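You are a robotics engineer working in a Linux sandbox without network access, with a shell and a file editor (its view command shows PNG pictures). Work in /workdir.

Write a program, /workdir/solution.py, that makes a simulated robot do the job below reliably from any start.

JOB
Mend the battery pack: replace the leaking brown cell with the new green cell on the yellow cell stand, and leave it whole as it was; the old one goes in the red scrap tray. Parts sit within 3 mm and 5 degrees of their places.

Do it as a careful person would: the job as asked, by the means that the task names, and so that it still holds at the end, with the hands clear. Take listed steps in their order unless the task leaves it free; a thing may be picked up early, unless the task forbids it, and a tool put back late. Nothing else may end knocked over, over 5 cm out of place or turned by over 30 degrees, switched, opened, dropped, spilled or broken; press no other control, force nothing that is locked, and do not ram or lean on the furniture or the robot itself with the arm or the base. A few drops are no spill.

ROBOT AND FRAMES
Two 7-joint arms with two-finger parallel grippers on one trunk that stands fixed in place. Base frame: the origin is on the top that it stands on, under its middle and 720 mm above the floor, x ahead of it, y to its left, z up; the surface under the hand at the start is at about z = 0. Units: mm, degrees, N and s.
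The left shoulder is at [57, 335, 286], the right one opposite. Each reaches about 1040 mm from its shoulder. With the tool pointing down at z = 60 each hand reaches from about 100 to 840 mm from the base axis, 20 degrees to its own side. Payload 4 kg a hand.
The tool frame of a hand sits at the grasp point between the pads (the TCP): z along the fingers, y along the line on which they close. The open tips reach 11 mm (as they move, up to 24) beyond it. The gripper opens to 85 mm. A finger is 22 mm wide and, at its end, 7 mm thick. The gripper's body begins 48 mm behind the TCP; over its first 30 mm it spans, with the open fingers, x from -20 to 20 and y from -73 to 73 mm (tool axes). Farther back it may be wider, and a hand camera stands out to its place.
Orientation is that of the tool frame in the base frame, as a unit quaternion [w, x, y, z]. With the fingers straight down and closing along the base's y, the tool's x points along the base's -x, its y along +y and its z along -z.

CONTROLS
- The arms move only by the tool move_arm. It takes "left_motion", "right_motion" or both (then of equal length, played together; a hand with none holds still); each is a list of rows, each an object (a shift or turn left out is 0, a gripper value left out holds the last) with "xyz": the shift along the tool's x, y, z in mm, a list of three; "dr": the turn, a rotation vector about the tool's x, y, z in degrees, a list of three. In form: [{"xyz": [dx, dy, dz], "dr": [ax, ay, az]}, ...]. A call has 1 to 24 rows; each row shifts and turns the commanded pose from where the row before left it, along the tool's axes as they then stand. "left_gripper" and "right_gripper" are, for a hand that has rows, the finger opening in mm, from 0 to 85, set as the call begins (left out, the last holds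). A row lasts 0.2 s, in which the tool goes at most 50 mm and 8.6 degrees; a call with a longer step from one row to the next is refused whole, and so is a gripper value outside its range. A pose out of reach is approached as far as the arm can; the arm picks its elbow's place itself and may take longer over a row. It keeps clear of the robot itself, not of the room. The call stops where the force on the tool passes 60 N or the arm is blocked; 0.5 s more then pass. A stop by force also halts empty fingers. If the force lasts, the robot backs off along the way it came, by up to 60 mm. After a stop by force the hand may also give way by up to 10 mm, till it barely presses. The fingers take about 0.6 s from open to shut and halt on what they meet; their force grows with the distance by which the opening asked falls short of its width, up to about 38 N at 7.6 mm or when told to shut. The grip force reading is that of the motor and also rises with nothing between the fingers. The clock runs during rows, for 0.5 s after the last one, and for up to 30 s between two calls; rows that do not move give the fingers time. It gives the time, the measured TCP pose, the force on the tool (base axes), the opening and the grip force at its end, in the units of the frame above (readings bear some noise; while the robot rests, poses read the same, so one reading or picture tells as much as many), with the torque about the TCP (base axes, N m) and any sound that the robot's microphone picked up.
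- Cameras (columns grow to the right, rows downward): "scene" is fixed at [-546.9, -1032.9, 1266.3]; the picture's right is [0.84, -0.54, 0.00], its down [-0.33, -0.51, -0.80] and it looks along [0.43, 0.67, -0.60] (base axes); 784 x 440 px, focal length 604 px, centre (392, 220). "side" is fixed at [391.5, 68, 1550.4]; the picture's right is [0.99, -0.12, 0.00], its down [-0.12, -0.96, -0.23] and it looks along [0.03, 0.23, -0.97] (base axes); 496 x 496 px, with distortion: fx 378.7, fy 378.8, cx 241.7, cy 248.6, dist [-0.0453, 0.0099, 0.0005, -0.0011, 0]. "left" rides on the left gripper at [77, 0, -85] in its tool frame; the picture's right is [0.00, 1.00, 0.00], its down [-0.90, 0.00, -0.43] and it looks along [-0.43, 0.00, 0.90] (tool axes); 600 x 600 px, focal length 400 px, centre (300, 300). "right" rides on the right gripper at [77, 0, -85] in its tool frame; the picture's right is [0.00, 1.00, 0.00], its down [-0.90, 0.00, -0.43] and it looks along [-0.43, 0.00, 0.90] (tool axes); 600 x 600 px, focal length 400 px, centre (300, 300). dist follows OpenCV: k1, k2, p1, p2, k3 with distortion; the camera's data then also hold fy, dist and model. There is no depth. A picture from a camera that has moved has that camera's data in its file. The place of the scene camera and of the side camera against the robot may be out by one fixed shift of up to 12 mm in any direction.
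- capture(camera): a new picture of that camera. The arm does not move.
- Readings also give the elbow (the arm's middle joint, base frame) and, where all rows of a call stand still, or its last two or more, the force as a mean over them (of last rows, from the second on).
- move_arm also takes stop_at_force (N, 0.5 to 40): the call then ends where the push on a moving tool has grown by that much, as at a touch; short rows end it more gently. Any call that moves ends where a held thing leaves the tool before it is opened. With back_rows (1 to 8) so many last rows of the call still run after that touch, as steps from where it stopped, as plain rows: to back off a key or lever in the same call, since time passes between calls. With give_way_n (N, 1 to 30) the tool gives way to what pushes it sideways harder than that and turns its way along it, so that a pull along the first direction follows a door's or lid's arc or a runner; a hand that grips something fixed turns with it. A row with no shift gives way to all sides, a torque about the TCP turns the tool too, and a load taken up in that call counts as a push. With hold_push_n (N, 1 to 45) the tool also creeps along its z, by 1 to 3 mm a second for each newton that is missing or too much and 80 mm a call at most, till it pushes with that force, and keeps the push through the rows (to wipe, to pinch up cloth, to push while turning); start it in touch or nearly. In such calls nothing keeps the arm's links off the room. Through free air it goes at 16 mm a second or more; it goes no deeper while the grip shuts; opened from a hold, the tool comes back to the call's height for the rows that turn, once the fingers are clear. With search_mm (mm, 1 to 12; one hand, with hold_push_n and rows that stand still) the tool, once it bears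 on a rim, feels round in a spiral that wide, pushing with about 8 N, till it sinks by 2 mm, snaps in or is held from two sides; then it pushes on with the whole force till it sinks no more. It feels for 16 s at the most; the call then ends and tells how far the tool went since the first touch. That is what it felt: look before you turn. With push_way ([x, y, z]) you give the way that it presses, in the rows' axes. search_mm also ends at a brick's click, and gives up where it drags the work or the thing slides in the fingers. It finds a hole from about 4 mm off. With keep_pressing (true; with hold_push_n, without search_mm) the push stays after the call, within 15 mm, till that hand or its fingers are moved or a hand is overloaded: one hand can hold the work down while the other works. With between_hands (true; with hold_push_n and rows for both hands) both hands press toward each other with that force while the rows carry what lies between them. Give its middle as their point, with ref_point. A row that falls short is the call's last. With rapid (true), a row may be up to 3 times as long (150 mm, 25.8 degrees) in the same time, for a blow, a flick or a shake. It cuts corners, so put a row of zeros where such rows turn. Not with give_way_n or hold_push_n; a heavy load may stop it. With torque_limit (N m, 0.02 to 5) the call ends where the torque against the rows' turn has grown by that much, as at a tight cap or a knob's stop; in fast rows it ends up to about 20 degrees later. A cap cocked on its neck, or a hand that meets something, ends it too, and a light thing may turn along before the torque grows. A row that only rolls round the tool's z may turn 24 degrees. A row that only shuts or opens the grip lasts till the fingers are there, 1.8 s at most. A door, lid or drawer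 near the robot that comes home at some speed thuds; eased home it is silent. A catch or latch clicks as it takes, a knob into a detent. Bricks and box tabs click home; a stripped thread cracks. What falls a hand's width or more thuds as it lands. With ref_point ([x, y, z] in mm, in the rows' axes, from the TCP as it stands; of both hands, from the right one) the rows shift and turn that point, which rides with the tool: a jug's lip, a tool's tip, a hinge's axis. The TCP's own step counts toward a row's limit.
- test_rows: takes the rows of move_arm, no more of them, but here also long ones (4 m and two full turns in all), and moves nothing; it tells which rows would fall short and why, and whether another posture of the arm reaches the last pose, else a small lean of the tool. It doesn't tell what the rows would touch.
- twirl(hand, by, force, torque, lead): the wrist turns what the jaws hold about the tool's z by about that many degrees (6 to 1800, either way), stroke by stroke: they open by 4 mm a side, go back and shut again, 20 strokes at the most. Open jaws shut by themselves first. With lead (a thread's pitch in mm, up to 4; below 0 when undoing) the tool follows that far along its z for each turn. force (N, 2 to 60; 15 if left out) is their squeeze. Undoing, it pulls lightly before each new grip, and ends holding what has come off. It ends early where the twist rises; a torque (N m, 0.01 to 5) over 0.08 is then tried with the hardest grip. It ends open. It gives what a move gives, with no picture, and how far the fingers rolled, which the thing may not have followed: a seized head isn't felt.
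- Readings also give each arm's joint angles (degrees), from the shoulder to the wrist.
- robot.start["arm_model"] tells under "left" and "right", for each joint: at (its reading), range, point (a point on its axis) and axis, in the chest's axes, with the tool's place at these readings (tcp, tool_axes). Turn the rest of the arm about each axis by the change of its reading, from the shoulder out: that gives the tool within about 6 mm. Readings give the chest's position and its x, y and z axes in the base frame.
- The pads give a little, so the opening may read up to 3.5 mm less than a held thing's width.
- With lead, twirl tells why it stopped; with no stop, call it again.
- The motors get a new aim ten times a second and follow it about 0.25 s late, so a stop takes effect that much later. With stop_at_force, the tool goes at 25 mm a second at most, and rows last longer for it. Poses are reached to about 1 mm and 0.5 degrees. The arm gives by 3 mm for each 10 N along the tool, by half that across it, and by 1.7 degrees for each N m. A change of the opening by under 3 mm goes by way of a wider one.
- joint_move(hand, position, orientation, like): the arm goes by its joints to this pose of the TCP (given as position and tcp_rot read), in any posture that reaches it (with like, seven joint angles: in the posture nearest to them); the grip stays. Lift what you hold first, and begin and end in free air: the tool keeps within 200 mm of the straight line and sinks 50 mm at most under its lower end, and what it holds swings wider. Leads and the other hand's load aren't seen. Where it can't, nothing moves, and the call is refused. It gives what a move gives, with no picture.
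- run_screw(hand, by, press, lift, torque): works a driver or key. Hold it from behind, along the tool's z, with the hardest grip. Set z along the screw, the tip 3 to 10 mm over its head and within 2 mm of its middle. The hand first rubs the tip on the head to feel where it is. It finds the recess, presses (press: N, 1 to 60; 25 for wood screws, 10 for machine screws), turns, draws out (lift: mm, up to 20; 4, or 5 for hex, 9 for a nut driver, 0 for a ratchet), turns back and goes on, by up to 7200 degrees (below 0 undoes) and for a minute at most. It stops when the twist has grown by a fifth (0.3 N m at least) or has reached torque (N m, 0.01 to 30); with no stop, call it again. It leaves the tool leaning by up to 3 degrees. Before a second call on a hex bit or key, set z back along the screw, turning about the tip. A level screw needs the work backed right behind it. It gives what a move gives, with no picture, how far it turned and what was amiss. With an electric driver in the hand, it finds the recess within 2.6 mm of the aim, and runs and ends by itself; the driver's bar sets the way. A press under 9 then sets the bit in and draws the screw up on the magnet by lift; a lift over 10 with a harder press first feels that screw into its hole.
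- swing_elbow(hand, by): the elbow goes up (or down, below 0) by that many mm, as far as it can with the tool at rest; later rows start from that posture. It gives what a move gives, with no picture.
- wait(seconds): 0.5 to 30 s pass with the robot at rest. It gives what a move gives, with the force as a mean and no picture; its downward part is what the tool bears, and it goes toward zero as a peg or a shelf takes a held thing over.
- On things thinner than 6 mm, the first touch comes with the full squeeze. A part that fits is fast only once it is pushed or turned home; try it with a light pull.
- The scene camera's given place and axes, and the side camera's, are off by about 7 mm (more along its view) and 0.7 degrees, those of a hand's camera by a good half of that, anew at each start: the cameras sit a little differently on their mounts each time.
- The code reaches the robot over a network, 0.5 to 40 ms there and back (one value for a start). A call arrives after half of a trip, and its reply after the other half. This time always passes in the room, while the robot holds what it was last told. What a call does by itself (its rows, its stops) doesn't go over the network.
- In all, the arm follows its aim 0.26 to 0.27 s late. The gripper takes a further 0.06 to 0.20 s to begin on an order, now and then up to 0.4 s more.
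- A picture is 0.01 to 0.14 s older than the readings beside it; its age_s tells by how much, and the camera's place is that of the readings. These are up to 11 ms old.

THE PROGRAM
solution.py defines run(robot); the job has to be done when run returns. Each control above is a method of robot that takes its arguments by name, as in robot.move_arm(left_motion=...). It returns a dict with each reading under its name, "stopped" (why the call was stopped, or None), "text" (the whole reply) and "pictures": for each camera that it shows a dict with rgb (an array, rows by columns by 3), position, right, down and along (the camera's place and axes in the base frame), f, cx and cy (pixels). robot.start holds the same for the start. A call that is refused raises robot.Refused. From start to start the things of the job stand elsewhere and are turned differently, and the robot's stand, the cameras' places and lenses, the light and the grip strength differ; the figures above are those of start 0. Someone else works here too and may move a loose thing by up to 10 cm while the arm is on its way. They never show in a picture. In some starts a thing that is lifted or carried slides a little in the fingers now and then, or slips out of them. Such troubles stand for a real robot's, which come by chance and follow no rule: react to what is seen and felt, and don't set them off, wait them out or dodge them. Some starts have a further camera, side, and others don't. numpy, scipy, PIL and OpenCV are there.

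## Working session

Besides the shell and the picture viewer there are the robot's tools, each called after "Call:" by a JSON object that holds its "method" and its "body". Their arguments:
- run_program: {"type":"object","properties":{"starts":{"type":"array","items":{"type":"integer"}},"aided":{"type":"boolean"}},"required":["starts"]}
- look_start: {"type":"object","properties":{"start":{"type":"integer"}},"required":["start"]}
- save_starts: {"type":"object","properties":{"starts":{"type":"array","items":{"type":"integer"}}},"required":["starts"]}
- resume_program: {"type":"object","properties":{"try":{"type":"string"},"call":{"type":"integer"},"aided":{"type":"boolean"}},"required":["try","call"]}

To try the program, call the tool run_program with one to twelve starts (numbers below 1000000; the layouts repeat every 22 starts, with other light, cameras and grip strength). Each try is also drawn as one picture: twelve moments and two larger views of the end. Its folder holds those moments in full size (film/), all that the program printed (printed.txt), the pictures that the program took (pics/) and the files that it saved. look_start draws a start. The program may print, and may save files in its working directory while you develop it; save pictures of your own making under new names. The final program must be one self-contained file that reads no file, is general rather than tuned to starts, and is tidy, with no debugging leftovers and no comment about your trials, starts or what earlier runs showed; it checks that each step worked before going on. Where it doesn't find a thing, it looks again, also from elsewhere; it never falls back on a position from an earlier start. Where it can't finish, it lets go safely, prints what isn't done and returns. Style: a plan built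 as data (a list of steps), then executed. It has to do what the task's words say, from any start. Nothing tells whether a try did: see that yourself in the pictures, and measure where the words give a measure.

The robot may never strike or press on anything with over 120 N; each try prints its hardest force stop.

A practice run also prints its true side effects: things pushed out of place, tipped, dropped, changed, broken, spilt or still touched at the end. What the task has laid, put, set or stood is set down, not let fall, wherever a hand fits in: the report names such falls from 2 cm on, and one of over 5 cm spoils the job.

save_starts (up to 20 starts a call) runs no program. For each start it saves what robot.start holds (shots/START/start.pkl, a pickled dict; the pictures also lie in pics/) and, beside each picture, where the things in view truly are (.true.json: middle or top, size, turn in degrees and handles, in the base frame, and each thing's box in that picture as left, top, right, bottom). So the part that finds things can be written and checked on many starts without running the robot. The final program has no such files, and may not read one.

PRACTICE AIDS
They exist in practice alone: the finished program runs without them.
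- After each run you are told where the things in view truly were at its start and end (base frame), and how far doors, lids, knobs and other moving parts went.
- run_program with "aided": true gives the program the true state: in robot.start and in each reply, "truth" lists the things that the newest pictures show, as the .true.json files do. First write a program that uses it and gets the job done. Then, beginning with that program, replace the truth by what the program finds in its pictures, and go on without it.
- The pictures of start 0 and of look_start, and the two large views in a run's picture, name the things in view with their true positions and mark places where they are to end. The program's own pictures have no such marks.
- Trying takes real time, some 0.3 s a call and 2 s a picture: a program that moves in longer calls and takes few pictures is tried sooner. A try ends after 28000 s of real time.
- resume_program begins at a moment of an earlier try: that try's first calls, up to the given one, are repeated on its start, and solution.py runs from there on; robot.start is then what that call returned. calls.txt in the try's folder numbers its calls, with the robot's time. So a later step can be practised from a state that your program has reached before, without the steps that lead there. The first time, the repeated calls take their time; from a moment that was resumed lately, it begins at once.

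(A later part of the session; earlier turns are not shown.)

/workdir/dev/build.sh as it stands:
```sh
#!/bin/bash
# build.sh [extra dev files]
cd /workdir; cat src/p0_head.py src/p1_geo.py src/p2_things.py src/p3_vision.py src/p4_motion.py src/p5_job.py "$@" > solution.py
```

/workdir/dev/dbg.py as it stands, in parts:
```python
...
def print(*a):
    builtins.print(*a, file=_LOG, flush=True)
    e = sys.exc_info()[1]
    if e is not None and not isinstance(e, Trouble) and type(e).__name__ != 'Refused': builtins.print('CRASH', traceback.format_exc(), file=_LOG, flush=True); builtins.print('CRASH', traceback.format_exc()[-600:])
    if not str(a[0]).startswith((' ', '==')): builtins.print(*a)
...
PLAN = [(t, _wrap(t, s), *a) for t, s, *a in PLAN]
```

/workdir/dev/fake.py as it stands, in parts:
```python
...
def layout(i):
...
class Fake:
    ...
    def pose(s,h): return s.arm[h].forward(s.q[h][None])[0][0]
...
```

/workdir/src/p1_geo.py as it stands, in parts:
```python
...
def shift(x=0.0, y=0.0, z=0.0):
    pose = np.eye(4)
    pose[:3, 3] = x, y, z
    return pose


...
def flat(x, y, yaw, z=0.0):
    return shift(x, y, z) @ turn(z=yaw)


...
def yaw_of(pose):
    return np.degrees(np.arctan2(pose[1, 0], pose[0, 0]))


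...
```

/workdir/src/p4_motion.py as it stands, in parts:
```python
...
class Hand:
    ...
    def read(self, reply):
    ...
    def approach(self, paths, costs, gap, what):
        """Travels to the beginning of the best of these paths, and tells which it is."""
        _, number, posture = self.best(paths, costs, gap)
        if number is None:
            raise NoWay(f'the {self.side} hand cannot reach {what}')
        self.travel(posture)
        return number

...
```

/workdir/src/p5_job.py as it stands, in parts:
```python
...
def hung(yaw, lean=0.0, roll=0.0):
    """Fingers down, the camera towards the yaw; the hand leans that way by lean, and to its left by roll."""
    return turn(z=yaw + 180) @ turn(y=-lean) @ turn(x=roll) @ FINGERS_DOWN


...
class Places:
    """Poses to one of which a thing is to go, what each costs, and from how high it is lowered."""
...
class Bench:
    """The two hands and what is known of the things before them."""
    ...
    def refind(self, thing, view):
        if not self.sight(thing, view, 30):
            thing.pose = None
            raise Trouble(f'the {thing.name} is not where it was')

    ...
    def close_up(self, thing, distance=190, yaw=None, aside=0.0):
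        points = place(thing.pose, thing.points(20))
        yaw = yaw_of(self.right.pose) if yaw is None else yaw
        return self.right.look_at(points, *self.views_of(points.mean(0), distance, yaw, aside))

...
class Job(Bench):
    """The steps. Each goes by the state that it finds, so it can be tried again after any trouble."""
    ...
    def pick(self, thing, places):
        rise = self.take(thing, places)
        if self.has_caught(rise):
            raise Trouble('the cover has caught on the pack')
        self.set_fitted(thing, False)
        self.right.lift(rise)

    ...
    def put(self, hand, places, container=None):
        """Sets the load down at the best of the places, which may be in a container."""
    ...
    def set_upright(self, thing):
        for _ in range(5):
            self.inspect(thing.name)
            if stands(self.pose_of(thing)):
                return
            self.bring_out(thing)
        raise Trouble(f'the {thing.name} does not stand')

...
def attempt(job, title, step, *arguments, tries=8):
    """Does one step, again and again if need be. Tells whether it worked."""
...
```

Call:
{"method": "run_program", "body": {"starts": [2298,2299,2300,2301,2302,2303,2304,2305,2306,2307,2308,2309], "aided": true}}

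```text
start 2298: the program ran to its end; ended at 434 s after 226 calls; force stops 0; side effects: none; picture: runs/054_start2298/film.png
truly, at the start (base frame, mm): battery pack case middle [115.0, 178.0, 39.0], turned -128.0 degrees; green cell middle [193.0, 14.0, 33.0], turned 151.0 degrees; pack cover middle [126.0, 192.0, 61.0], turned -128.0 degrees; red scrap tray top [60.0, -170.0, 3.0], turned -90.0 degrees; leaflet middle [359.0, 84.0, 133.0], turned -94.0 degrees; yellow cell stand middle [180.0, -125.0, 10.0], turned -90.0 degrees; soldering station switch middle [764.0, 669.0, 47.0], slid to 0.0 (shut 0.0, open 8.0); soldering station plug middle [774.0, 500.0, 20.0], turned 90.0 degrees; soldering heat dial middle [808.0, 667.0, 48.0], turned to 0.0 degrees (shut 0.0, open 120.0); soldering station middle [788.0, 635.0, 12.0], turned -180.0 degrees
truly, at the end (base frame, mm): battery pack case middle [114.0, 180.0, 39.0], turned -128.0 degrees; green cell middle [110.0, 175.0, 37.0], turned -144.0 degrees; pack cover middle [124.0, 194.0, 61.0], turned -128.0 degrees; leaking brown cell middle [53.0, -190.0, 12.0], turned -40.0 degrees; red scrap tray top [60.0, -170.0, 3.0], turned -90.0 degrees; alcohol bottle cap middle [280.0, -660.0, 117.0], turned 90.0 degrees; parts washing cup middle [320.0, -560.0, 25.0], turned 90.0 degrees; cleaning alcohol bottle middle [280.0, -660.0, 58.0], turned 90.0 degrees; dusting brush middle [148.0, -515.0, 4.0], turned 10.0 degrees; blackened fuse middle [150.0, -400.0, 3.0], turned 100.0 degrees
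truly, parts that move: soldering station switch slides from 0 (shut) to 8 (open) mm: 0 at the start, 0 to 0 on the way, 0 at the end; soldering heat dial turns from 0 (shut) to 120 (open) degrees: 0 at the start, 0 to 0 on the way, 0 at the end; spares drawer slides from 0 (shut) to 280 (open) mm: 0 at the start, 0 to 0 on the way, 0 at the end; tool drawer slides from 0 (shut) to 280 (open) mm: 0 at the start, 0 to 0 on the way, 0 at the end
take the cover off: the right arm finds no clear way
The pack is mended.

start 2299: the program ran to its end; ended at 343 s after 186 calls; force stops 0; side effects: none; picture: runs/054_start2299/film.png
truly, at the start (base frame, mm): battery pack case middle [198.0, 41.0, 39.0], turned -99.0 degrees; green cell middle [100.0, 148.0, 33.0], turned 27.0 degrees; pack cover middle [201.0, 58.0, 61.0], turned -99.0 degrees; red scrap tray top [60.0, -170.0, 3.0], turned -90.0 degrees; leaflet middle [391.0, 116.0, 133.0], turned -80.0 degrees; yellow cell stand middle [180.0, -125.0, 10.0], turned -90.0 degrees
truly, at the end (base frame, mm): battery pack case middle [197.0, 41.0, 39.0], turned -99.0 degrees; green cell middle [197.0, 35.0, 37.0], turned -51.0 degrees; pack cover middle [200.0, 58.0, 61.0], turned -99.0 degrees; leaking brown cell middle [53.0, -187.0, 12.0], turned -40.0 degrees; red scrap tray top [60.0, -170.0, 3.0], turned -90.0 degrees; alcohol bottle cap middle [280.0, -660.0, 117.0], turned 90.0 degrees; parts washing cup middle [320.0, -560.0, 25.0], turned 90.0 degrees; cleaning alcohol bottle middle [280.0, -660.0, 58.0], turned 90.0 degrees; dusting brush middle [148.0, -515.0, 4.0], turned 10.0 degrees; blackened fuse middle [150.0, -400.0, 3.0], turned 100.0 degrees
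truly, parts that move: spares drawer slides from 0 (shut) to 280 (open) mm: 0 at the start, 0 to 0 on the way, 0 at the end; tool drawer slides from 0 (shut) to 280 (open) mm: 0 at the start, 0 to 0 on the way, 0 at the end
take the cover off: the left arm has lost the cover
The pack is mended.

start 2300: the program ran to its end; ended at 664 s after 348 calls; force stops 0; side effects: none; picture: runs/054_start2300/film.png
truly, at the start (base frame, mm): battery pack case middle [150.0, 110.0, 39.0], turned -73.0 degrees; green cell middle [103.0, -68.0, 9.0], turned -108.0 degrees; pack cover middle [145.0, 127.0, 61.0], turned -73.0 degrees; red scrap tray top [60.0, -170.0, 3.0], turned -90.0 degrees; leaflet middle [325.0, 128.0, 133.0], turned -90.0 degrees; yellow cell stand middle [157.0, -112.0, 10.0], turned -111.0 degrees; soldering station plug middle [774.0, 500.0, 20.0], turned 90.0 degrees; soldering station cord middle [818.0, 515.0, 38.0]
truly, at the end (base frame, mm): battery pack case middle [151.0, 112.0, 39.0], turned -73.0 degrees; green cell middle [152.0, 106.0, 37.0], turned 173.0 degrees; pack cover middle [146.0, 128.0, 61.0], turned -73.0 degrees; leaking brown cell middle [52.0, -184.0, 12.0], turned -39.0 degrees; red scrap tray top [60.0, -170.0, 3.0], turned -90.0 degrees; parts washing cup middle [320.0, -560.0, 25.0], turned 90.0 degrees; dusting brush middle [148.0, -515.0, 4.0], turned 10.0 degrees; blackened fuse middle [150.0, -400.0, 3.0], turned 100.0 degrees
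truly, parts that move: spares drawer slides from 0 (shut) to 280 (open) mm: 0 at the start, 0 to 0 on the way, 0 at the end; tool drawer slides from 0 (shut) to 280 (open) mm: 0 at the start, 0 to 0 on the way, 0 at the end
fit the new cell: the right arm has lost the new cell
fit the new cell: the right arm has lost the new cell
The pack is mended.

start 2301: the program ran to its end; ended at 397 s after 205 calls; force stops 0; side effects: none; picture: runs/054_start2301/film.png
truly, at the start (base frame, mm): battery pack case middle [150.0, 27.0, 39.0], turned -126.0 degrees; green cell middle [322.0, -89.0, 33.0], turned 21.0 degrees; pack cover middle [161.0, 41.0, 61.0], turned -126.0 degrees; red scrap tray top [60.0, -170.0, 3.0], turned -90.0 degrees; leaflet middle [389.0, 172.0, 133.0], turned -104.0 degrees; yellow cell stand middle [180.0, -125.0, 10.0], turned -90.0 degrees
truly, at the end (base frame, mm): battery pack case middle [150.0, 27.0, 39.0], turned -126.0 degrees; green cell middle [147.0, 23.0, 37.0], turned -126.0 degrees; pack cover middle [161.0, 41.0, 61.0], turned -126.0 degrees; leaking brown cell middle [50.0, -182.0, 12.0], turned 141.0 degrees; red scrap tray top [60.0, -171.0, 3.0], turned -90.0 degrees; alcohol bottle cap middle [280.0, -660.0, 117.0], turned 90.0 degrees; parts washing cup middle [320.0, -560.0, 25.0], turned 90.0 degrees; cleaning alcohol bottle middle [280.0, -660.0, 58.0], turned 90.0 degrees; dusting brush middle [148.0, -515.0, 4.0], turned 10.0 degrees; blackened fuse middle [150.0, -400.0, 3.0], turned 100.0 degrees
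truly, parts that move: spares drawer slides from 0 (shut) to 280 (open) mm: 0 at the start, 0 to 0 on the way, 0 at the end; tool drawer slides from 0 (shut) to 280 (open) mm: 0 at the start, 0 to 0 on the way, 0 at the end
fit the cover: the cover has slid in the fingers
The pack is mended.

start 2302: the program ran to its end; ended at 342 s after 191 calls; force stops 0; side effects: none; picture: runs/054_start2302/film.png
truly, at the start (base frame, mm): battery pack case middle [111.0, 94.0, 39.0], turned -78.0 degrees; green cell middle [177.0, -189.0, 33.0], turned 112.0 degrees; pack cover middle [108.0, 111.0, 61.0], turned -78.0 degrees; red scrap tray top [60.0, -170.0, 3.0], turned -90.0 degrees; leaflet middle [311.0, 147.0, 133.0], turned -97.0 degrees; yellow cell stand middle [180.0, -125.0, 10.0], turned -90.0 degrees
truly, at the end (base frame, mm): battery pack case middle [110.0, 96.0, 39.0], turned -78.0 degrees; green cell middle [111.0, 90.0, 37.0], turned -22.0 degrees; pack cover middle [106.0, 113.0, 61.0], turned -78.0 degrees; leaking brown cell middle [52.0, -183.0, 12.0], turned 142.0 degrees; red scrap tray top [60.0, -170.0, 3.0], turned -90.0 degrees; alcohol bottle cap middle [280.0, -660.0, 117.0], turned 90.0 degrees; parts washing cup middle [320.0, -560.0, 25.0], turned 90.0 degrees; cleaning alcohol bottle middle [280.0, -660.0, 58.0], turned 90.0 degrees; dusting brush middle [148.0, -515.0, 4.0], turned 10.0 degrees; blackened fuse middle [150.0, -400.0, 3.0], turned 100.0 degrees
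truly, parts that move: spares drawer slides from 0 (shut) to 280 (open) mm: 0 at the start, 0 to 0 on the way, 0 at the end; tool drawer slides from 0 (shut) to 280 (open) mm: 0 at the start, 0 to 0 on the way, 0 at the end
The pack is mended.

start 2303: the program ran to its end; ended at 387 s after 193 calls; force stops 0; side effects: none; picture: runs/054_start2303/film.png
truly, at the start (base frame, mm): battery pack case middle [168.0, 194.0, 39.0], turned -35.0 degrees; green cell middle [182.0, 85.0, 33.0], turned 146.0 degrees; pack cover middle [154.0, 204.0, 61.0], turned -35.0 degrees; red scrap tray top [60.0, -170.0, 3.0], turned -90.0 degrees; leaflet middle [392.0, 91.0, 133.0], turned -87.0 degrees; yellow cell stand middle [180.0, -125.0, 10.0], turned -90.0 degrees
truly, at the end (base frame, mm): battery pack case middle [169.0, 195.0, 39.0], turned -36.0 degrees; green cell middle [174.0, 191.0, 37.0], turned 119.0 degrees; pack cover middle [155.0, 205.0, 61.0], turned -36.0 degrees; leaking brown cell middle [54.0, -187.0, 12.0], turned -41.0 degrees; red scrap tray top [60.0, -170.0, 3.0], turned -90.0 degrees; parts washing cup middle [320.0, -560.0, 25.0], turned 90.0 degrees; cleaning alcohol bottle middle [280.0, -660.0, 58.0], turned 90.0 degrees; dusting brush middle [148.0, -515.0, 4.0], turned 10.0 degrees; blackened fuse middle [150.0, -400.0, 3.0], turned 100.0 degrees
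truly, parts that move: spares drawer slides from 0 (shut) to 280 (open) mm: 0 at the start, 0 to 0 on the way, 0 at the end; tool drawer slides from 0 (shut) to 280 (open) mm: 0 at the start, 0 to 0 on the way, 0 at the end
The pack is mended.

start 2304: the program ran to its end; ended at 330 s after 184 calls; force stops 0; side effects: none; picture: runs/054_start2304/film.png
truly, at the start (base frame, mm): battery pack case middle [101.0, 159.0, 39.0], turned -175.0 degrees; green cell middle [234.0, 111.0, 33.0], turned -27.0 degrees; pack cover middle [118.0, 160.0, 61.0], turned -175.0 degrees; red scrap tray top [60.0, -170.0, 3.0], turned -90.0 degrees; leaflet middle [402.0, 185.0, 133.0], turned -87.0 degrees; yellow cell stand middle [180.0, -125.0, 10.0], turned -90.0 degrees; soldering station switch middle [764.0, 669.0, 47.0], slid to 0.0 (shut 0.0, open 8.0)
truly, at the end (base frame, mm): battery pack case middle [102.0, 161.0, 39.0], turned -175.0 degrees; green cell middle [165.0, 166.0, 37.0], turned -175.0 degrees; green cell middle [142.0, 164.0, 37.0], turned -175.0 degrees; green cell middle [96.0, 161.0, 37.0], turned -21.0 degrees; green cell middle [73.0, 159.0, 37.0], turned -175.0 degrees; blue contact board middle [120.0, 162.0, 76.0], turned -175.0 degrees; pack cover middle [119.0, 162.0, 61.0], turned -175.0 degrees; leaking brown cell middle [54.0, -191.0, 12.0], turned -39.0 degrees; red scrap tray top [60.0, -170.0, 3.0], turned -90.0 degrees; alcohol bottle cap middle [280.0, -660.0, 117.0], turned 90.0 degrees; parts washing cup middle [320.0, -560.0, 25.0], turned 90.0 degrees; cleaning alcohol bottle middle [280.0, -660.0, 58.0], turned 90.0 degrees; dusting brush middle [148.0, -515.0, 4.0], turned 10.0 degrees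; blackened fuse middle [150.0, -400.0, 3.0], turned 100.0 degrees
truly, parts that move: soldering station switch slides from 0 (shut) to 8 (open) mm: 0 at the start, 0 to 0 on the way, 0 at the end; spares drawer slides from 0 (shut) to 280 (open) mm: 0 at the start, 0 to 0 on the way, 0 at the end; tool drawer slides from 0 (shut) to 280 (open) mm: 0 at the start, 0 to 0 on the way, 0 at the end
The pack is mended.

start 2305: the program ran to its end; ended at 361 s after 195 calls; force stops 0; side effects: none; picture: runs/054_start2305/film.png
truly, at the start (base frame, mm): battery pack case middle [127.0, 157.0, 39.0], turned -109.0 degrees; green cell middle [160.0, 3.0, 33.0], turned -153.0 degrees; pack cover middle [132.0, 174.0, 61.0], turned -109.0 degrees; red scrap tray top [60.0, -170.0, 3.0], turned -90.0 degrees; leaflet middle [351.0, 135.0, 133.0], turned -85.0 degrees; yellow cell stand middle [180.0, -125.0, 10.0], turned -90.0 degrees; soldering station switch middle [764.0, 669.0, 47.0], slid to 0.0 (shut 0.0, open 8.0)
truly, at the end (base frame, mm): battery pack case middle [124.0, 159.0, 39.0], turned -110.0 degrees; green cell middle [123.0, 153.0, 37.0], turned -92.0 degrees; pack cover middle [130.0, 175.0, 61.0], turned -110.0 degrees; leaking brown cell middle [54.0, -192.0, 12.0], turned -40.0 degrees; red scrap tray top [60.0, -170.0, 3.0], turned -90.0 degrees; alcohol bottle cap middle [280.0, -660.0, 117.0], turned 90.0 degrees; parts washing cup middle [320.0, -560.0, 25.0], turned 90.0 degrees; cleaning alcohol bottle middle [280.0, -660.0, 58.0], turned 90.0 degrees; dusting brush middle [148.0, -515.0, 4.0], turned 10.0 degrees; blackened fuse middle [150.0, -400.0, 3.0], turned 100.0 degrees
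truly, parts that move: soldering station switch slides from 0 (shut) to 8 (open) mm: 0 at the start, 0 to 0 on the way, 0 at the end; spares drawer slides from 0 (shut) to 280 (open) mm: 0 at the start, 0 to 0 on the way, 0 at the end; tool drawer slides from 0 (shut) to 280 (open) mm: 0 at the start, 0 to 0 on the way, 0 at the end
The pack is mended.

start 2306: the program ran to its end; ended at 374 s after 197 calls; force stops 0; side effects: none; picture: runs/054_start2306/film.png
truly, at the start (base frame, mm): battery pack case middle [136.0, 32.0, 39.0], turned -54.0 degrees; green cell middle [171.0, -214.0, 33.0], turned -25.0 degrees; pack cover middle [126.0, 46.0, 61.0], turned -54.0 degrees; red scrap tray top [60.0, -170.0, 3.0], turned -90.0 degrees; leaflet middle [400.0, 130.0, 133.0], turned -103.0 degrees; parts washing cup middle [320.0, -560.0, 25.0], turned 90.0 degrees; yellow cell stand middle [180.0, -125.0, 10.0], turned -90.0 degrees
truly, at the end (base frame, mm): battery pack case middle [137.0, 33.0, 39.0], turned -54.0 degrees; green cell middle [141.0, 28.0, 37.0], turned -156.0 degrees; pack cover middle [127.0, 47.0, 61.0], turned -54.0 degrees; leaking brown cell middle [52.0, -186.0, 12.0], turned -39.0 degrees; red scrap tray top [60.0, -170.0, 3.0], turned -90.0 degrees; parts washing cup middle [320.0, -560.0, 25.0], turned 90.0 degrees; dusting brush middle [148.0, -515.0, 4.0], turned 10.0 degrees; blackened fuse middle [150.0, -400.0, 3.0], turned 100.0 degrees
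truly, parts that move: spares drawer slides from 0 (shut) to 280 (open) mm: 0 at the start, 0 to 0 on the way, 0 at the end; tool drawer slides from 0 (shut) to 280 (open) mm: 0 at the start, 0 to 0 on the way, 0 at the end
The pack is mended.

start 2307: the program ran to its end; ended at 337 s after 189 calls; force stops 0; side effects: none; picture: runs/054_start2307/film.png
truly, at the start (base frame, mm): battery pack case middle [201.0, 35.0, 39.0], turned -94.0 degrees; green cell middle [219.0, 166.0, 33.0], turned -70.0 degrees; pack cover middle [202.0, 52.0, 61.0], turned -94.0 degrees; red scrap tray top [60.0, -170.0, 3.0], turned -90.0 degrees; leaflet middle [402.0, 101.0, 133.0], turned -81.0 degrees; yellow cell stand middle [180.0, -125.0, 10.0], turned -90.0 degrees
truly, at the end (base frame, mm): battery pack case middle [198.0, 36.0, 39.0], turned -94.0 degrees; pack cover middle [200.0, 53.0, 61.0], turned -95.0 degrees; leaking brown cell middle [50.0, -181.0, 12.0], turned 143.0 degrees; red scrap tray top [59.0, -170.0, 3.0], turned -90.0 degrees; alcohol bottle cap middle [280.0, -660.0, 117.0], turned 90.0 degrees; parts washing cup middle [320.0, -560.0, 25.0], turned 90.0 degrees; cleaning alcohol bottle middle [280.0, -660.0, 58.0], turned 90.0 degrees; dusting brush middle [148.0, -515.0, 4.0], turned 10.0 degrees; blackened fuse middle [150.0, -400.0, 3.0], turned 100.0 degrees
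truly, parts that move: spares drawer slides from 0 (shut) to 280 (open) mm: 0 at the start, 0 to 0 on the way, 0 at the end; tool drawer slides from 0 (shut) to 280 (open) mm: 0 at the start, 0 to 0 on the way, 0 at the end
The pack is mended.

start 2308: the program ran to its end; ended at 332 s after 190 calls; force stops 0; side effects: none; picture: runs/054_start2308/film.png
truly, at the start (base frame, mm): battery pack case middle [143.0, 125.0, 39.0], turned -83.0 degrees; green cell middle [217.0, -34.0, 33.0], turned 70.0 degrees; pack cover middle [141.0, 143.0, 61.0], turned -83.0 degrees; red scrap tray top [60.0, -170.0, 3.0], turned -90.0 degrees; leaflet middle [399.0, 87.0, 133.0], turned -84.0 degrees; yellow cell stand middle [180.0, -125.0, 10.0], turned -90.0 degrees
truly, at the end (base frame, mm): battery pack case middle [143.0, 125.0, 39.0], turned -83.0 degrees; green cell middle [144.0, 120.0, 37.0], turned 144.0 degrees; pack cover middle [141.0, 143.0, 61.0], turned -83.0 degrees; leaking brown cell middle [55.0, -191.0, 12.0], turned -41.0 degrees; red scrap tray top [60.0, -170.0, 3.0], turned -90.0 degrees; alcohol bottle cap middle [280.0, -660.0, 117.0], turned 90.0 degrees; parts washing cup middle [320.0, -560.0, 25.0], turned 90.0 degrees; cleaning alcohol bottle middle [280.0, -660.0, 58.0], turned 90.0 degrees; dusting brush middle [148.0, -515.0, 4.0], turned 10.0 degrees; blackened fuse middle [150.0, -400.0, 3.0], turned 100.0 degrees
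truly, parts that move: spares drawer slides from 0 (shut) to 280 (open) mm: 0 at the start, 0 to 0 on the way, 0 at the end; tool drawer slides from 0 (shut) to 280 (open) mm: 0 at the start, 0 to 0 on the way, 0 at the end
The pack is mended.

start 2309: the program ran to its end; ended at 453 s after 240 calls; force stops 0; side effects: none; picture: runs/054_start2309/film.png
truly, at the start (base frame, mm): battery pack case middle [197.0, 172.0, 39.0], turned -94.0 degrees; green cell middle [99.0, 68.0, 33.0], turned 54.0 degrees; pack cover middle [198.0, 189.0, 61.0], turned -94.0 degrees; red scrap tray top [60.0, -170.0, 3.0], turned -90.0 degrees; leaflet middle [353.0, 186.0, 133.0], turned -88.0 degrees; yellow cell stand middle [180.0, -125.0, 10.0], turned -90.0 degrees; soldering station plug middle [774.0, 500.0, 20.0], turned 90.0 degrees
truly, at the end (base frame, mm): battery pack case middle [196.0, 170.0, 39.0], turned -93.0 degrees; pack cover middle [197.0, 188.0, 61.0], turned -93.0 degrees; leaking brown cell middle [53.0, -188.0, 12.0], turned -40.0 degrees; red scrap tray top [60.0, -170.0, 3.0], turned -90.0 degrees; alcohol bottle cap middle [280.0, -660.0, 117.0], turned 90.0 degrees; parts washing cup middle [320.0, -560.0, 25.0], turned 90.0 degrees; cleaning alcohol bottle middle [280.0, -660.0, 58.0], turned 90.0 degrees; dusting brush middle [148.0, -515.0, 4.0], turned 10.0 degrees; blackened fuse middle [150.0, -400.0, 3.0], turned 100.0 degrees
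truly, parts that move: spares drawer slides from 0 (shut) to 280 (open) mm: 0 at the start, 0 to 0 on the way, 0 at the end; tool drawer slides from 0 (shut) to 280 (open) mm: 0 at the start, 0 to 0 on the way, 0 at the end
take the cover off: the cover does not come off
The pack is mended.
```

```bash
cd /workdir && grep -H "TRUEPACK" runs/054_*/log.txt | cut -c1-150; for s in 2298 2309; do echo "--- $s"; awk '/== take the cover off/{p=1} /== take the contact/{p=0} p' runs/054_start$s/log.txt | cut -c1-170; done; echo --- 2300;  awk '/== fit the new cell/{p=1} /== see that/{p=0} p' runs/054_start2300/log.txt | cut -c1-150
```

```text
--- 2298
== take the cover off t36 c23 mem287
  #9 pack 0.95 n666 [114.6 177.2  39. ] err [-0.4 -0.8  0. ] yaw -127.8/-128.0 tilt 0.0/0
   REFUSED [ 59.6  15.2  -0.2  96.3   3.   68.5 -42.3] [ 82.7  37.4   0.   83.6  -0.   59.  -30.6] [125.3 191.  149. ] [128.9  36.3   9.4]
take the cover off: the right arm finds no clear way
  #10 pack 0.99 n558 [115. 178.  39.] err [-0.  0.  0.] yaw -127.8/-128.0 tilt 0.0/0
== take the cover off t104 c50 mem290
  #11 pack 0.99 n675 [114.6 177.5  39. ] err [-0.4 -0.5  0. ] yaw -127.9/-128.0 tilt 0.0/0
  #12 pack 0.95 n570 [110.7 180.2  39. ] err [-4.3  2.2  0. ] yaw -127.3/-128.0 tilt 0.0/0
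   grasp left cover gap 42.0 tcp [135.  202.7  89.1] lean 24 F[ 0.2 -0.5 -0.1]
   t143 c67 right [ 74.  105.   47.1] F[-0.8  0.7  0.5] gap 0.3 touch
   t148 c69 left [135.4 202.9 100.7] F[-0.3  0.3  0.2] gap 42.0  heard: pop
   weight 0.48
  #13 held cover 0.95 n413 d [ 0. -0.  0. -0. -0.  0.] [126.  191.9 122.2] err [-0.  -0.1  0.2] yaw -127.8/-128.0 tilt 0.3/0
  #14 held cover 0.80 n351 d [ 0. -0.  0. -0. -0.  0.] [ 340.5 -225.7   75.9] err [ 0.5  0.3 -0.1] yaw 0.1/0.0 tilt 0.1/0
   t191 c90 left [ 325.3 -225.2   58.8] F[0.2 0.5 0.7] gap 42.0 touch
  mount left [5.41, -0.28, -5.91, -0.04, -0.11, 0.27] [114.6 177.5  39. ] err [-0.4 -0.5  0. ] yaw -127.9/-128.0 tilt 0.0/0
--- 2309
== take the cover off t37 c23 mem287
  #9 pack 0.93 n682 [197.2 171.3  39. ] err [ 0.2 -0.7  0. ] yaw -93.9/-94.0 tilt 0.0/0
  #10 pack 0.93 n465 [197.5 176.2  39. ] err [0.5 4.2 0. ] yaw -94.0/-94.0 tilt 0.0/0
   grasp left cover gap 41.7 tcp [200.7 219.5  89.6] lean 24 F[0.1 0.3 0.1]
   t76 c39 right [188.1  83.3  47.5] F[ 0.  -0.7  1.1] gap 0.4 touch
   weight 8.55
take the cover off: the cover does not come off
  #11 pack 0.83 n510 [197.1 171.9  39. ] err [ 0.1 -0.1  0. ] yaw -93.5/-94.0 tilt 0.0/0
== take the cover off t123 c59 mem386
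  #12 pack 0.92 n675 [197.2 171.1  39. ] err [ 0.2 -0.9  0. ] yaw -93.5/-94.0 tilt 0.0/0
  #13 pack 0.86 n518 [197.3 172.2  39. ] err [0.3 0.2 0. ] yaw -93.5/-94.0 tilt 0.0/0
   grasp right cover gap 42.2 tcp [197.5 188.9  86.5] lean 0 F[0.  0.1 0.1]
   t174 c82 left [193.5  83.3  47.5] F[-0.6  0.4  0.1] gap 0.4 touch
   t178 c84 right [197.7 188.9  97.9] F[ 0.3  0.9 -1.1] gap 42.2  heard: pop
   weight 0.57
  #14 held cover 0.88 n472 d [ 0.  0.  0. -0. -0. -0.] [197.5 188.7 122. ] err [-0.5 -0.3 -1. ] yaw -93.3/-93.0 tilt 0.2/0
  #15 held cover 0.95 n508 d [ 0.  0.  0. -0. -0. -0.] [ 364.9 -125.5   75.4] err [-1.1  0.5 -0.6] yaw -179.8/-180.0 tilt 0.3/0
   t208 c97 right [ 365.5 -125.    55.9] F[0.  0.2 0.6] gap 42.2 touch
--- 2300
== fit the new cell t216 c112 mem342
  #21 new cell 0.88 n91 [103.1 -67.6   9. ] err [0.1 0.4 0. ] yaw 161.9/-108.0 tilt 90.0/90
  #22 new cell 0.65 n81 [103.3 -67.6   9. ] err [0.3 0.4 0. ] yaw -17.9/-108.0 tilt 90.0/90
   grasp right new cell gap 18.4 tcp [107.2 -68.8  27.1] lean 35 F[ 0.1 -0.2  0.2]
  #23 held new cell 0.87 n61 d [ 0.  0.  0.  0. -0. -0.] [102.8 -68.2  54.9] err [-0.2 -0.2 -0.1] yaw 75.6/-108.0 tilt 90.0/90
  #24 held new cell 0.87 n59 d [ 0.  0.  0.  0. -0. -0.] [ 214.7 -300.1   53.7] err [-0.3 -0.1 -0.3] yaw 155.9/-150.0 tilt 89.8/90
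   t249 c129 right [ 217.4 -303.4   27.2] F[ 0.7 -0.9  0.1] gap 18.4 touch
  #25 new cell 0.95 n96 [ 215.8 -299.6    9. ] err [-0.2  0.4  0. ] yaw 119.7/-150.0 tilt 90.0/90
  #26 new cell 0.81 n101 [ 215.9 -300.3    9. ] err [-0.1 -0.3  0. ] yaw 120.1/-150.0 tilt 90.0/90
   grasp right new cell gap 18.4 tcp [ 199.5 -272.1   24.2] lean 55 F[ 0.2 -0.1 -0.2]
  #27 held new cell 0.84 n95 d [ 0.  0.  0.  0.  0. -0.] [ 216.1 -300.3   54.8] err [ 0.1 -0.3 -0.2] yaw 59.2/-150.0 tilt 89.9/90
  #28 held new cell 0.82 n93 d [ 0.  0.  0.  0.  0. -0.] [ 240.3 -175.2   77. ] err [ 0.3 -0.2 -1. ] yaw -59.8/6.0 tilt 0.3/0
   t294 c149 right [ 232.4 -163.    64.4] F[0.6 0.4 0.3] gap 18.4 touch
  #29 new cell 0.96 n81 [ 239.6 -176.5   32.5] err [-0.4  0.5 -0.5] yaw -59.8/5.0 tilt 0.0/0
  #30 new cell 0.94 n100 [ 239.6 -176.6   32.5] err [-0.4  0.4 -0.5] yaw -61.2/5.0 tilt 0.0/0
   grasp right new cell gap 18.0 tcp [ 239.6 -175.    62.3] lean 13 F[0.  0.3 0.2]
fit the new cell: the right arm has lost the new cell
  #31 pack 0.97 n275 [150.5 112.2  39. ] err [ 0.5 -0.8  0. ] yaw -72.8/-73.0 tilt 0.0/0
  #32 new cell NOT SEEN
  #33 new cell 0.82 n31 [ 241.  -176.7   32.5] err [ 1.  -0.7 -0.5] yaw -6.2/-1.0 tilt 0.0/0
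== fit the new cell t328 c169 mem342
  #34 new cell 1.00 n31 [ 240.2 -175.9   32.5] err [ 0.2  0.1 -0.5] yaw -13.9/-1.0 tilt 0.0/0
  #35 new cell 0.89 n67 [ 240.2 -175.7   32.5] err [ 0.2  0.3 -0.5] yaw -9.6/-1.0 tilt 0.0/0
   grasp right new cell gap 18.1 tcp [ 240.6 -176.2   62.1] lean 13 F[ 0.1 -0.3 -0.1]
  #36 held new cell 0.89 n70 d [ 0.  0.  0. -0. -0.  0.] [ 241.1 -175.5   78.4] err [0.1 0.5 0.4] yaw -5.4/-2.0 tilt 0.3/0
fit the new cell: the right arm has lost the new cell
  #37 pack 0.76 n200 [150.4 112.7  39. ] err [ 0.4 -0.3 -0. ] yaw -72.8/-73.0 tilt 0.0/0
  #38 new cell 0.98 n65 [231. -98.   9.] err [ 0. -1.  0.] yaw 133.7/-136.0 tilt 90.0/90
== fit the new cell t358 c188 mem342
  #39 new cell 0.89 n98 [231.6 -97.9   9. ] err [ 0.6 -0.9  0. ] yaw 133.8/-136.0 tilt 90.0/90
  #40 pack 0.93 n211 [149.9 112.3  39. ] err [-0.1 -0.7 -0. ] yaw -72.8/-73.0 tilt 0.0/0
  #41 new cell 0.98 n63 [ 284.4 -152.2    9. ] err [-0.6 -0.2  0. ] yaw 137.0/-133.0 tilt 90.0/90
  #42 new cell 0.98 n82 [ 285.1 -151.8    9. ] err [0.1 0.2 0. ] yaw 136.9/-133.0 tilt 90.0/90
  #43 new cell 0.93 n120 [ 285.4 -151.7    9. ] err [0.4 0.3 0. ] yaw 136.9/-133.0 tilt 90.0/90
   grasp right new cell gap 18.4 tcp [ 283.7 -151.2   27.6] lean 20 F[0.  0.1 0.1]
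  #44 held new cell 0.90 n75 d [ 0.  0.  0.  0. -0.  0.] [ 284.1 -151.4   54.8] err [ 0.1 -0.4 -0.2] yaw -111.9/-133.0 tilt 90.1/90
  #45 held new cell 0.89 n74 d [ 0.  0.  0.  0. -0.  0.] [ 240.3 -174.6   54.3] err [0.3 0.4 0.3] yaw 40.2/-120.0 tilt 90.1/90
   t451 c231 right [ 237.8 -174.2   27.4] F[0.6 0.1 0.1] gap 18.4 touch
  #46 new cell 0.98 n80 [ 239.1 -174.9    9. ] err [0.1 0.1 0. ] yaw 149.8/-120.0 tilt 90.0/90
  #47 new cell 0.99 n123 [ 238.7 -175.5    9. ] err [-0.3 -0.5  0. ] yaw 150.1/-120.0 tilt 90.0/90
   grasp right new cell gap 18.1 tcp [ 205.7 -156.9   27.7] lean 35 F[ 0.  -0.1  0.2]
  #48 held new cell 0.99 n125 d [ 0.  0.  0.  0.  0. -0.] [ 238.9 -175.4   54.5] err [-0.1 -0.4  0.5] yaw 77.7/-119.0 tilt 89.9/90
  #49 held new cell 0.95 n120 d [ 0.  0.  0.  0.  0. -0.] [ 290.4 -149.9   77.2] err [0.4 0.1 0.2] yaw 119.7/-174.0 tilt 0.1/1
   t502 c255 right [ 299.7 -166.6   70.9] F[-0.7  0.5  1. ] gap 18.1 touch
  #50 new cell 1.00 n40 [ 290.7 -150.4   32.5] err [-0.3 -0.4 -0.5] yaw 120.0/-173.0 tilt 0.0/0
  #51 new cell 1.00 n90 [ 290.9 -150.3   32.5] err [-0.1 -0.3 -0.5] yaw 118.7/-173.0 tilt 0.0/0
   grasp right new cell gap 18.4 tcp [ 290.6 -149.8   62.6] lean 0 F[0.2 0.1 0.2]
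  #52 held new cell 0.96 n85 d [-0.  0. -0. -0. -0. -0.] [ 290.9 -150.    78.9] err [-0.1 -0.  -0.1] yaw -60.0/-173.0 tilt 0.1/0
  #53 held new cell 1.00 n89 d [-0.  0. -0. -0. -0. -0.] [ 84.4  86.8 134.9] err [-0.6 -0.2 -0.1] yaw -72.8/174.0 tilt 0.2/0
  #53 pack 0.92 n208 [150.  112.2  39. ] err [ 0.  -0.8 -0. ] yaw -72.7/-73.0 tilt 0.0/0
   seat [151.5 107.5  66.6]
   t541 c275 right [151.2 107.7  66.6] F[-0.3  0.4  1. ] gap 18.4 touch
  #54 pack 0.97 n270 [149.9 112.8  39. ] err [-0.1 -0.2 -0. ] yaw -72.9/-73.0 tilt 0.0/0
  #54 new cell 1.00 n27 [151.1 107.4  36.8] err [ 0.1  0.4 -0.2] yaw -72.9/174.0 tilt 0.0/0
```

```bash
cd /workdir && ls -t dev | head -60 | tr '\n' ' '; echo; cat dev/rdrop.py; python3 - <<'E'
import sys; sys.argv=['x']
exec(open('dev/fake.py').read().split("if __name__=='__main__'")[0])
for i in range(22):
    P=layout(i); print(i,*[f"{k.split()[0]} {P[k][0,3]:.0f},{P[k][1,3]:.0f}/{yaw_of(P[k]):.0f}" for k in P])
E
```

```text
dbg.py m.png old t.py t0.py evalold.py evalcell.py m1.png fake.py srch.py idx.pkl f2.txt f1.txt hold.py idx.py one.py rdrop.py drop.py mc2.py looks.py rnd.py mcplot.py mc.py fb.txt fa.txt p58.pkl s58.py m58.pkl w.py m2.png pics.py mkdrop.py a.txt b.txt hs.py x6.py po.py x5.py sum.py rt.py x3.py x4.py cov.pkl bias.py dims.py x2.py tr.py x1.py ed.py build.sh mounts.pkl v.py m0.png e10.py e9.py geo.py e8.py e7.py e6.py lib0.py 

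# random forced drops
import random
_D = dict(cfg=[], carries={}, hops=0)
_NAMES = ['cover', 'cover', 'cover', 'board', 'board', 'new cell', 'new cell', 'old cell']
_init2 = Bench.__init__
def init2(self, robot):
    rnd = random.Random(str(robot.start['left_position'] + robot.start['right_position']))
    for name in sorted(set(rnd.sample(_NAMES, 2))):
        _D['cfg'].append((name, 1 if 'cell' in name else rnd.choice((1, 2)), rnd.choice((0, 1, 1, 1, 2, 2)), round(rnd.gauss(0, 12)), round(rnd.gauss(0, 10)), 0))
    print('  drops', _D['cfg']); _init2(self, robot)
Bench.__init__ = init2
def _maybe(hand):
    if not hand.load: return
    for c in _D['cfg']:
        name, nth, hop, rx, ry, dz = c
        if name == hand.load.name and nth == _D['carries'].get(name) and hop <= _D['hops']:
            _D['cfg'].remove(c); R = hand.robot.robot; s = hand.side
            if dz: R.move_arm(**{s + '_motion': [{'xyz': (hand.pose[2, :3] * dz / 6).tolist()}] * 6})
            n = int(np.hypot(rx, ry) / 6) + 1
            R.move_arm(**{s + '_motion': [{'dr': [rx / n, ry / n, 0]}] * n})
            R.move_arm(**{s + '_motion': [{'xyz': [0, 0, 0]}] * 5, s + '_gripper': 85})
            R.move_arm(**{s + '_motion': [{'dr': [-rx / n, -ry / n, 0]}] * n})
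            if dz < 0: R.move_arm(**{s + '_motion': [{'xyz': (-hand.pose[2, :3] * dz / 6).tolist()}] * 6})
            print('  DROPPED', c, (hand.pose @ hand.hold)[:3, 3])
            hand.note(R.move_arm(**{s + '_motion': [{'xyz': [0, 0, 0]}], s + '_gripper': 0}))
_lift2 = Hand.lift
def lift2(self, height):
    _D['carries'][self.load.name] = _D['carries'].get(self.load.name, 0) + 1; _D['hops'] = 0
    _lift2(self, height); _maybe(self)
Hand.lift = lift2
_hop2 = Hand.hop
def hop2(self, q):
    ok = _hop2(self, q)
    if self.load: _D['hops'] += 1; _maybe(self)
    return ok
Hand.hop = hop2
0 pack 155,65/-106 tray 60,-170/-90 stand 180,-125/-90 leaflet 298,165/-3 new 248,41/0
1 pack 132,31/-111 tray 60,-170/-90 stand 180,-125/-90 leaflet 301,66/2 new 242,-5/0
2 pack 159,125/-45 tray 60,-170/-90 stand 233,-94/-61 leaflet 306,199/-5 new 270,-108/-63
3 pack 174,187/-88 tray 60,-170/-90 stand 180,-125/-90 leaflet 304,99/0 new 209,-7/0
4 pack 99,217/-15 tray 129,7/95 stand 180,-125/-90 leaflet 288,171/6 new 124,-107/0
5 pack 121,61/-88 tray 60,-170/-90 stand 180,-125/-90 leaflet 300,168/12 new 153,-203/0
6 pack 95,202/-20 tray 168,29/172 stand 180,-125/-90 leaflet 313,68/-1 new 120,-105/0
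7 pack 190,143/-97 tray 60,-170/-90 stand 180,-125/-90 leaflet 268,203/4 new 202,-196/0
8 pack 132,72/-45 tray 60,-170/-90 stand 180,-125/-90 leaflet 315,108/-18 new 101,212/0
9 pack 152,170/-40 tray 60,-170/-90 stand 180,-125/-90 leaflet 288,73/3 new 217,-28/0
10 pack 126,192/-128 tray 60,-170/-90 stand 180,-125/-90 leaflet 264,91/-4 new 193,14/0
11 pack 201,58/-99 tray 60,-170/-90 stand 180,-125/-90 leaflet 297,99/10 new 100,148/0
12 pack 145,127/-73 tray 60,-170/-90 stand 157,-112/-111 leaflet 231,138/-1 new 134,-78/162
13 pack 161,41/-126 tray 60,-170/-90 stand 180,-125/-90 leaflet 296,193/-13 new 322,-89/0
14 pack 108,111/-78 tray 60,-170/-90 stand 180,-125/-90 leaflet 216,159/-7 new 177,-189/0
15 pack 154,204/-35 tray 60,-170/-90 stand 180,-125/-90 leaflet 297,86/3 new 182,85/0
16 pack 118,160/-175 tray 60,-170/-90 stand 180,-125/-90 leaflet 307,181/3 new 234,111/0
17 pack 132,174/-109 tray 60,-170/-90 stand 180,-125/-90 leaflet 256,127/5 new 160,3/0
18 pack 126,46/-54 tray 60,-170/-90 stand 180,-125/0 leaflet 307,151/-13 new 171,-214/0
19 pack 202,52/-94 tray 60,-170/-90 stand 180,-125/-90 leaflet 308,86/9 new 219,166/0
20 pack 141,143/-83 tray 60,-170/-90 stand 180,-125/-90 leaflet 304,77/6 new 217,-34/0
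21 pack 198,189/-94 tray 60,-170/-90 stand 180,-125/-90 leaflet 258,183/2 new 99,68/0
```

```bash
cd /workdir && cat dev/rnd.py; cat > dev/instand.py <<'E'

# puts the new cell into the stand first, then starts afresh
_run = run
def run(robot):
    job = Job(robot)
    for step in PLAN[:4]: attempt(job, *step)
    cell, stand = job.things['new cell'], job.things['stand']
    job.set_upright(cell)
    job.refind(stand, job.close_up(stand))
    places = Places(np.array([stand.pose @ flat(0, 0, yaw, 4) for yaw in range(0, 360, 45)]))
    job.pick(cell, places)
    job.put(job.right, places)
    print('   placed', job.right.pose[:3, 3], stand.pose[:3, 3])
    for hand, at in ((job.right, (450, -90, 330)), (job.left, (410, 200, 350))):
        poses = np.array([shift(*at) @ hung(180)]); hand.approach(poses[:, None], 0, hand.gap, 'start')
    reply = job.left.reply
    old = Bench.__init__
    def again(self, robot):
        old(self, robot)
        for hand in (self.left, self.right): hand.read(reply); hand.aim = hand.pose
    Bench.__init__ = again
    print('== AFRESH')
    _run(robot)
E
dev/build.sh dev/dbg.py dev/instand.py
```

```text
# rnd.py seed layouts...   -> random forced drops, two for each layout
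import sys,random,os
random.seed(int(sys.argv[1])); cfg={}
for s in map(int,sys.argv[2:]):
    c=[]
    for name in random.sample(['cover','cover','board','new cell','new cell','old cell'],2):
        if any(x[0]==name for x in c): name='board'
        if any(x[0]==name for x in c): continue
        nth=1 if 'cell' in name else random.choice((1,2))
        c.append((name,nth,random.choice((0,1,1,2,2)),round(random.gauss(0,12)),round(random.gauss(0,10)),0))
    cfg[s]=c
print(cfg); os.system(f'python /workdir/dev/mkdrop.py "{cfg}"')
```

Call:
{"method": "run_program", "body": {"starts": [2310,2311,2315,2317], "aided": true}}

```text
start 2310: the program crashed; ended at 59 s after 40 calls; force stops 0; side effects: none; picture: runs/055_start2310/film.png
truly, at the start (base frame, mm): battery pack case middle [150.0, 48.0, 39.0], turned -106.0 degrees; green cell middle [248.0, 41.0, 33.0], turned -26.0 degrees; pack cover middle [155.0, 65.0, 61.0], turned -106.0 degrees; red scrap tray top [60.0, -170.0, 3.0], turned -90.0 degrees; leaflet middle [393.0, 160.0, 133.0], turned -93.0 degrees; yellow cell stand middle [180.0, -125.0, 10.0], turned -90.0 degrees
truly, at the end (base frame, mm): battery pack case middle [150.0, 48.0, 39.0], turned -106.0 degrees; green cell middle [263.0, -27.0, 9.0], turned 26.0 degrees; pack cover middle [155.0, 65.0, 61.0], turned -106.0 degrees; red scrap tray top [60.0, -170.0, 3.0], turned -90.0 degrees; yellow cell stand middle [180.0, -125.0, 10.0], turned -90.0 degrees; red scrap tray middle [60.0, -170.0, 12.0], turned -90.0 degrees; leaflet middle [393.0, 160.0, 133.0], turned -93.0 degrees; spares drawer middle [56.0, 120.0, -164.0], slid to 0.0 (shut 0.0, open 280.0)
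truly, parts that move: spares drawer slides from 0 (shut) to 280 (open) mm: 0 at the start, 0 to 0 on the way, 0 at the end; tool drawer slides from 0 (shut) to 280 (open) mm: 0 at the start, 0 to 0 on the way, 0 at the end
Traceback (most recent call last):
  File "solution.py", line 2194, in run
    job.put(job.right, places)
    ~~~~~~~^^^^^^^^^^^^^^^^^^^
  File "solution.py", line 1711, in put
    goal = places.poses[hand.approach(places.paths(hand.hold), places.costs, opening(hand.width), 'a free place')]
                        ~~~~~~~~~~~~~^^^^^^^^^^^^^^^^^^^^^^^^^^^^^^^^^^^^^^^^^^^^^^^^^^^^^^^^^^^^^^^^^^^^^^^^^^^^
  File "solution.py", line 1024, in approach
    self.travel(posture)
    ~~~~~~~~~~~^^^^^^^^^
  File "solution.py", line 1015, in travel
    if all(self.hop(q) for q in np.vstack(hops)):
       ~~~^^^^^^^^^^^^^^^^^^^^^^^^^^^^^^^^^^^^^^
  File "solution.py", line 1015, in <genexpr>
    if all(self.hop(q) for q in np.vstack(hops)):
           ~~~~~~~~^^^
  File "solution.py", line 2147, in hop
    q0 = self.q; ok = _hop(self, q)
                      ~~~~^^^^^^^^^
  File "solution.py", line 997, in hop
    self.note(self.robot.joint_move(hand=self.side, position=pose[:3, 3].tolist(), orientation=[w, x, y, z],
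    ~~~~~~~~~^^^^^^^^^^^^^^^^^^^^^^^^^^^^^^^^^^^^^^^^^^^^^^^^^^^^^^^^^^^^^^^^^^^^^^^^^^^^^^^^^^^^^^^^^^^^^^^
  File "solution.py", line 2154, in call
    try: _call(self, reply)
         ~~~~~^^^^^^^^^^^^^
  File "solution.py", line 980, in note
    raise self.balk(f'has lost the {name}')
<run_path>.Trouble: the right arm has lost the new cell

start 2311: the program crashed; ended at 63 s after 42 calls; force stops 0; side effects: bp cell3 is still touched; picture: runs/055_start2311/film.png
truly, at the start (base frame, mm): battery pack case middle [126.0, 15.0, 39.0], turned -111.0 degrees; green cell middle [242.0, -5.0, 33.0], turned 158.0 degrees; pack cover middle [132.0, 31.0, 61.0], turned -111.0 degrees; red scrap tray top [60.0, -170.0, 3.0], turned -90.0 degrees; leaflet middle [396.0, 69.0, 133.0], turned -88.0 degrees
truly, at the end (base frame, mm): battery pack case middle [126.0, 15.0, 39.0], turned -111.0 degrees; green cell middle [182.0, -127.0, 52.0], turned 105.0 degrees; pack cover middle [132.0, 31.0, 61.0], turned -111.0 degrees; red scrap tray top [60.0, -170.0, 3.0], turned -90.0 degrees; yellow cell stand middle [180.0, -125.0, 10.0], turned -90.0 degrees; red scrap tray middle [60.0, -170.0, 12.0], turned -90.0 degrees; leaflet middle [396.0, 69.0, 133.0], turned -88.0 degrees; spares drawer middle [56.0, 120.0, -164.0], slid to 0.0 (shut 0.0, open 280.0); dusting brush middle [148.0, -515.0, 4.0], turned 10.0 degrees; tool drawer middle [56.0, -440.0, -164.0], slid to 0.0 (shut 0.0, open 280.0)
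truly, parts that move: spares drawer slides from 0 (shut) to 280 (open) mm: 0 at the start, 0 to 0 on the way, 0 at the end; tool drawer slides from 0 (shut) to 280 (open) mm: 0 at the start, 0 to 0 on the way, 0 at the end
Traceback (most recent call last):
  File "solution.py", line 2194, in run
    job.put(job.right, places)
    ~~~~~~~^^^^^^^^^^^^^^^^^^^
  File "solution.py", line 1724, in put
    raise Trouble(f'the {thing.name} touched something too early')
<run_path>.Trouble: the new cell touched something too early

start 2315: the program ran to its end; ended at 424 s after 240 calls; force stops 0; side effects: none; picture: runs/055_start2315/film.png
truly, at the start (base frame, mm): battery pack case middle [121.0, 44.0, 39.0], turned -88.0 degrees; green cell middle [153.0, -203.0, 33.0], turned -57.0 degrees; pack cover middle [121.0, 61.0, 61.0], turned -88.0 degrees; red scrap tray top [60.0, -170.0, 3.0], turned -90.0 degrees; leaflet middle [393.0, 188.0, 133.0], turned -78.0 degrees; parts washing cup middle [320.0, -560.0, 25.0], turned 90.0 degrees
truly, at the end (base frame, mm): battery pack case middle [120.0, 43.0, 39.0], turned -89.0 degrees; green cell middle [120.0, 38.0, 37.0], turned -91.0 degrees; pack cover middle [119.0, 61.0, 61.0], turned -89.0 degrees; leaking brown cell middle [58.0, -189.0, 12.0], turned 141.0 degrees; red scrap tray top [60.0, -170.0, 3.0], turned -90.0 degrees; alcohol bottle cap middle [280.0, -660.0, 117.0], turned 90.0 degrees; parts washing cup middle [320.0, -560.0, 25.0], turned 90.0 degrees; cleaning alcohol bottle middle [280.0, -660.0, 58.0], turned 90.0 degrees; dusting brush middle [148.0, -515.0, 4.0], turned 10.0 degrees; blackened fuse middle [150.0, -400.0, 3.0], turned 100.0 degrees
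truly, parts that move: spares drawer slides from 0 (shut) to 280 (open) mm: 0 at the start, 0 to 0 on the way, 0 at the end; tool drawer slides from 0 (shut) to 280 (open) mm: 0 at the start, 0 to 0 on the way, 0 at the end
The pack is mended.

start 2317: the program crashed; ended at 60 s after 41 calls; force stops 0; side effects: bp cell3 is still touched; picture: runs/055_start2317/film.png
truly, at the start (base frame, mm): battery pack case middle [188.0, 126.0, 39.0], turned -97.0 degrees; green cell middle [202.0, -196.0, 33.0], turned -131.0 degrees; pack cover middle [190.0, 143.0, 61.0], turned -97.0 degrees; red scrap tray top [60.0, -170.0, 3.0], turned -90.0 degrees; leaflet middle [363.0, 210.0, 133.0], turned -86.0 degrees; yellow cell stand middle [180.0, -125.0, 10.0], turned -90.0 degrees; soldering station plug middle [774.0, 500.0, 20.0], turned 90.0 degrees; red scrap tray middle [60.0, -170.0, 12.0], turned -90.0 degrees; soldering station cord middle [818.0, 515.0, 38.0]
truly, at the end (base frame, mm): battery pack case middle [188.0, 126.0, 39.0], turned -97.0 degrees; green cell middle [180.0, -128.0, 52.0], turned -92.0 degrees; pack cover middle [190.0, 143.0, 61.0], turned -97.0 degrees; red scrap tray top [60.0, -170.0, 3.0], turned -90.0 degrees; yellow cell stand middle [180.0, -125.0, 10.0], turned -90.0 degrees; red scrap tray middle [60.0, -170.0, 12.0], turned -90.0 degrees; spares drawer middle [56.0, 120.0, -164.0], slid to 0.0 (shut 0.0, open 280.0); leaflet middle [363.0, 210.0, 133.0], turned -86.0 degrees; dusting brush middle [148.0, -515.0, 4.0], turned 10.0 degrees; tool drawer middle [56.0, -440.0, -164.0], slid to 0.0 (shut 0.0, open 280.0)
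truly, parts that move: spares drawer slides from 0 (shut) to 280 (open) mm: 0 at the start, 0 to 0 on the way, 0 at the end; tool drawer slides from 0 (shut) to 280 (open) mm: 0 at the start, 0 to 0 on the way, 0 at the end
Traceback (most recent call last):
  File "solution.py", line 2194, in run
    job.put(job.right, places)
    ~~~~~~~^^^^^^^^^^^^^^^^^^^
  File "solution.py", line 1724, in put
    raise Trouble(f'the {thing.name} touched something too early')
<run_path>.Trouble: the new cell touched something too early
```

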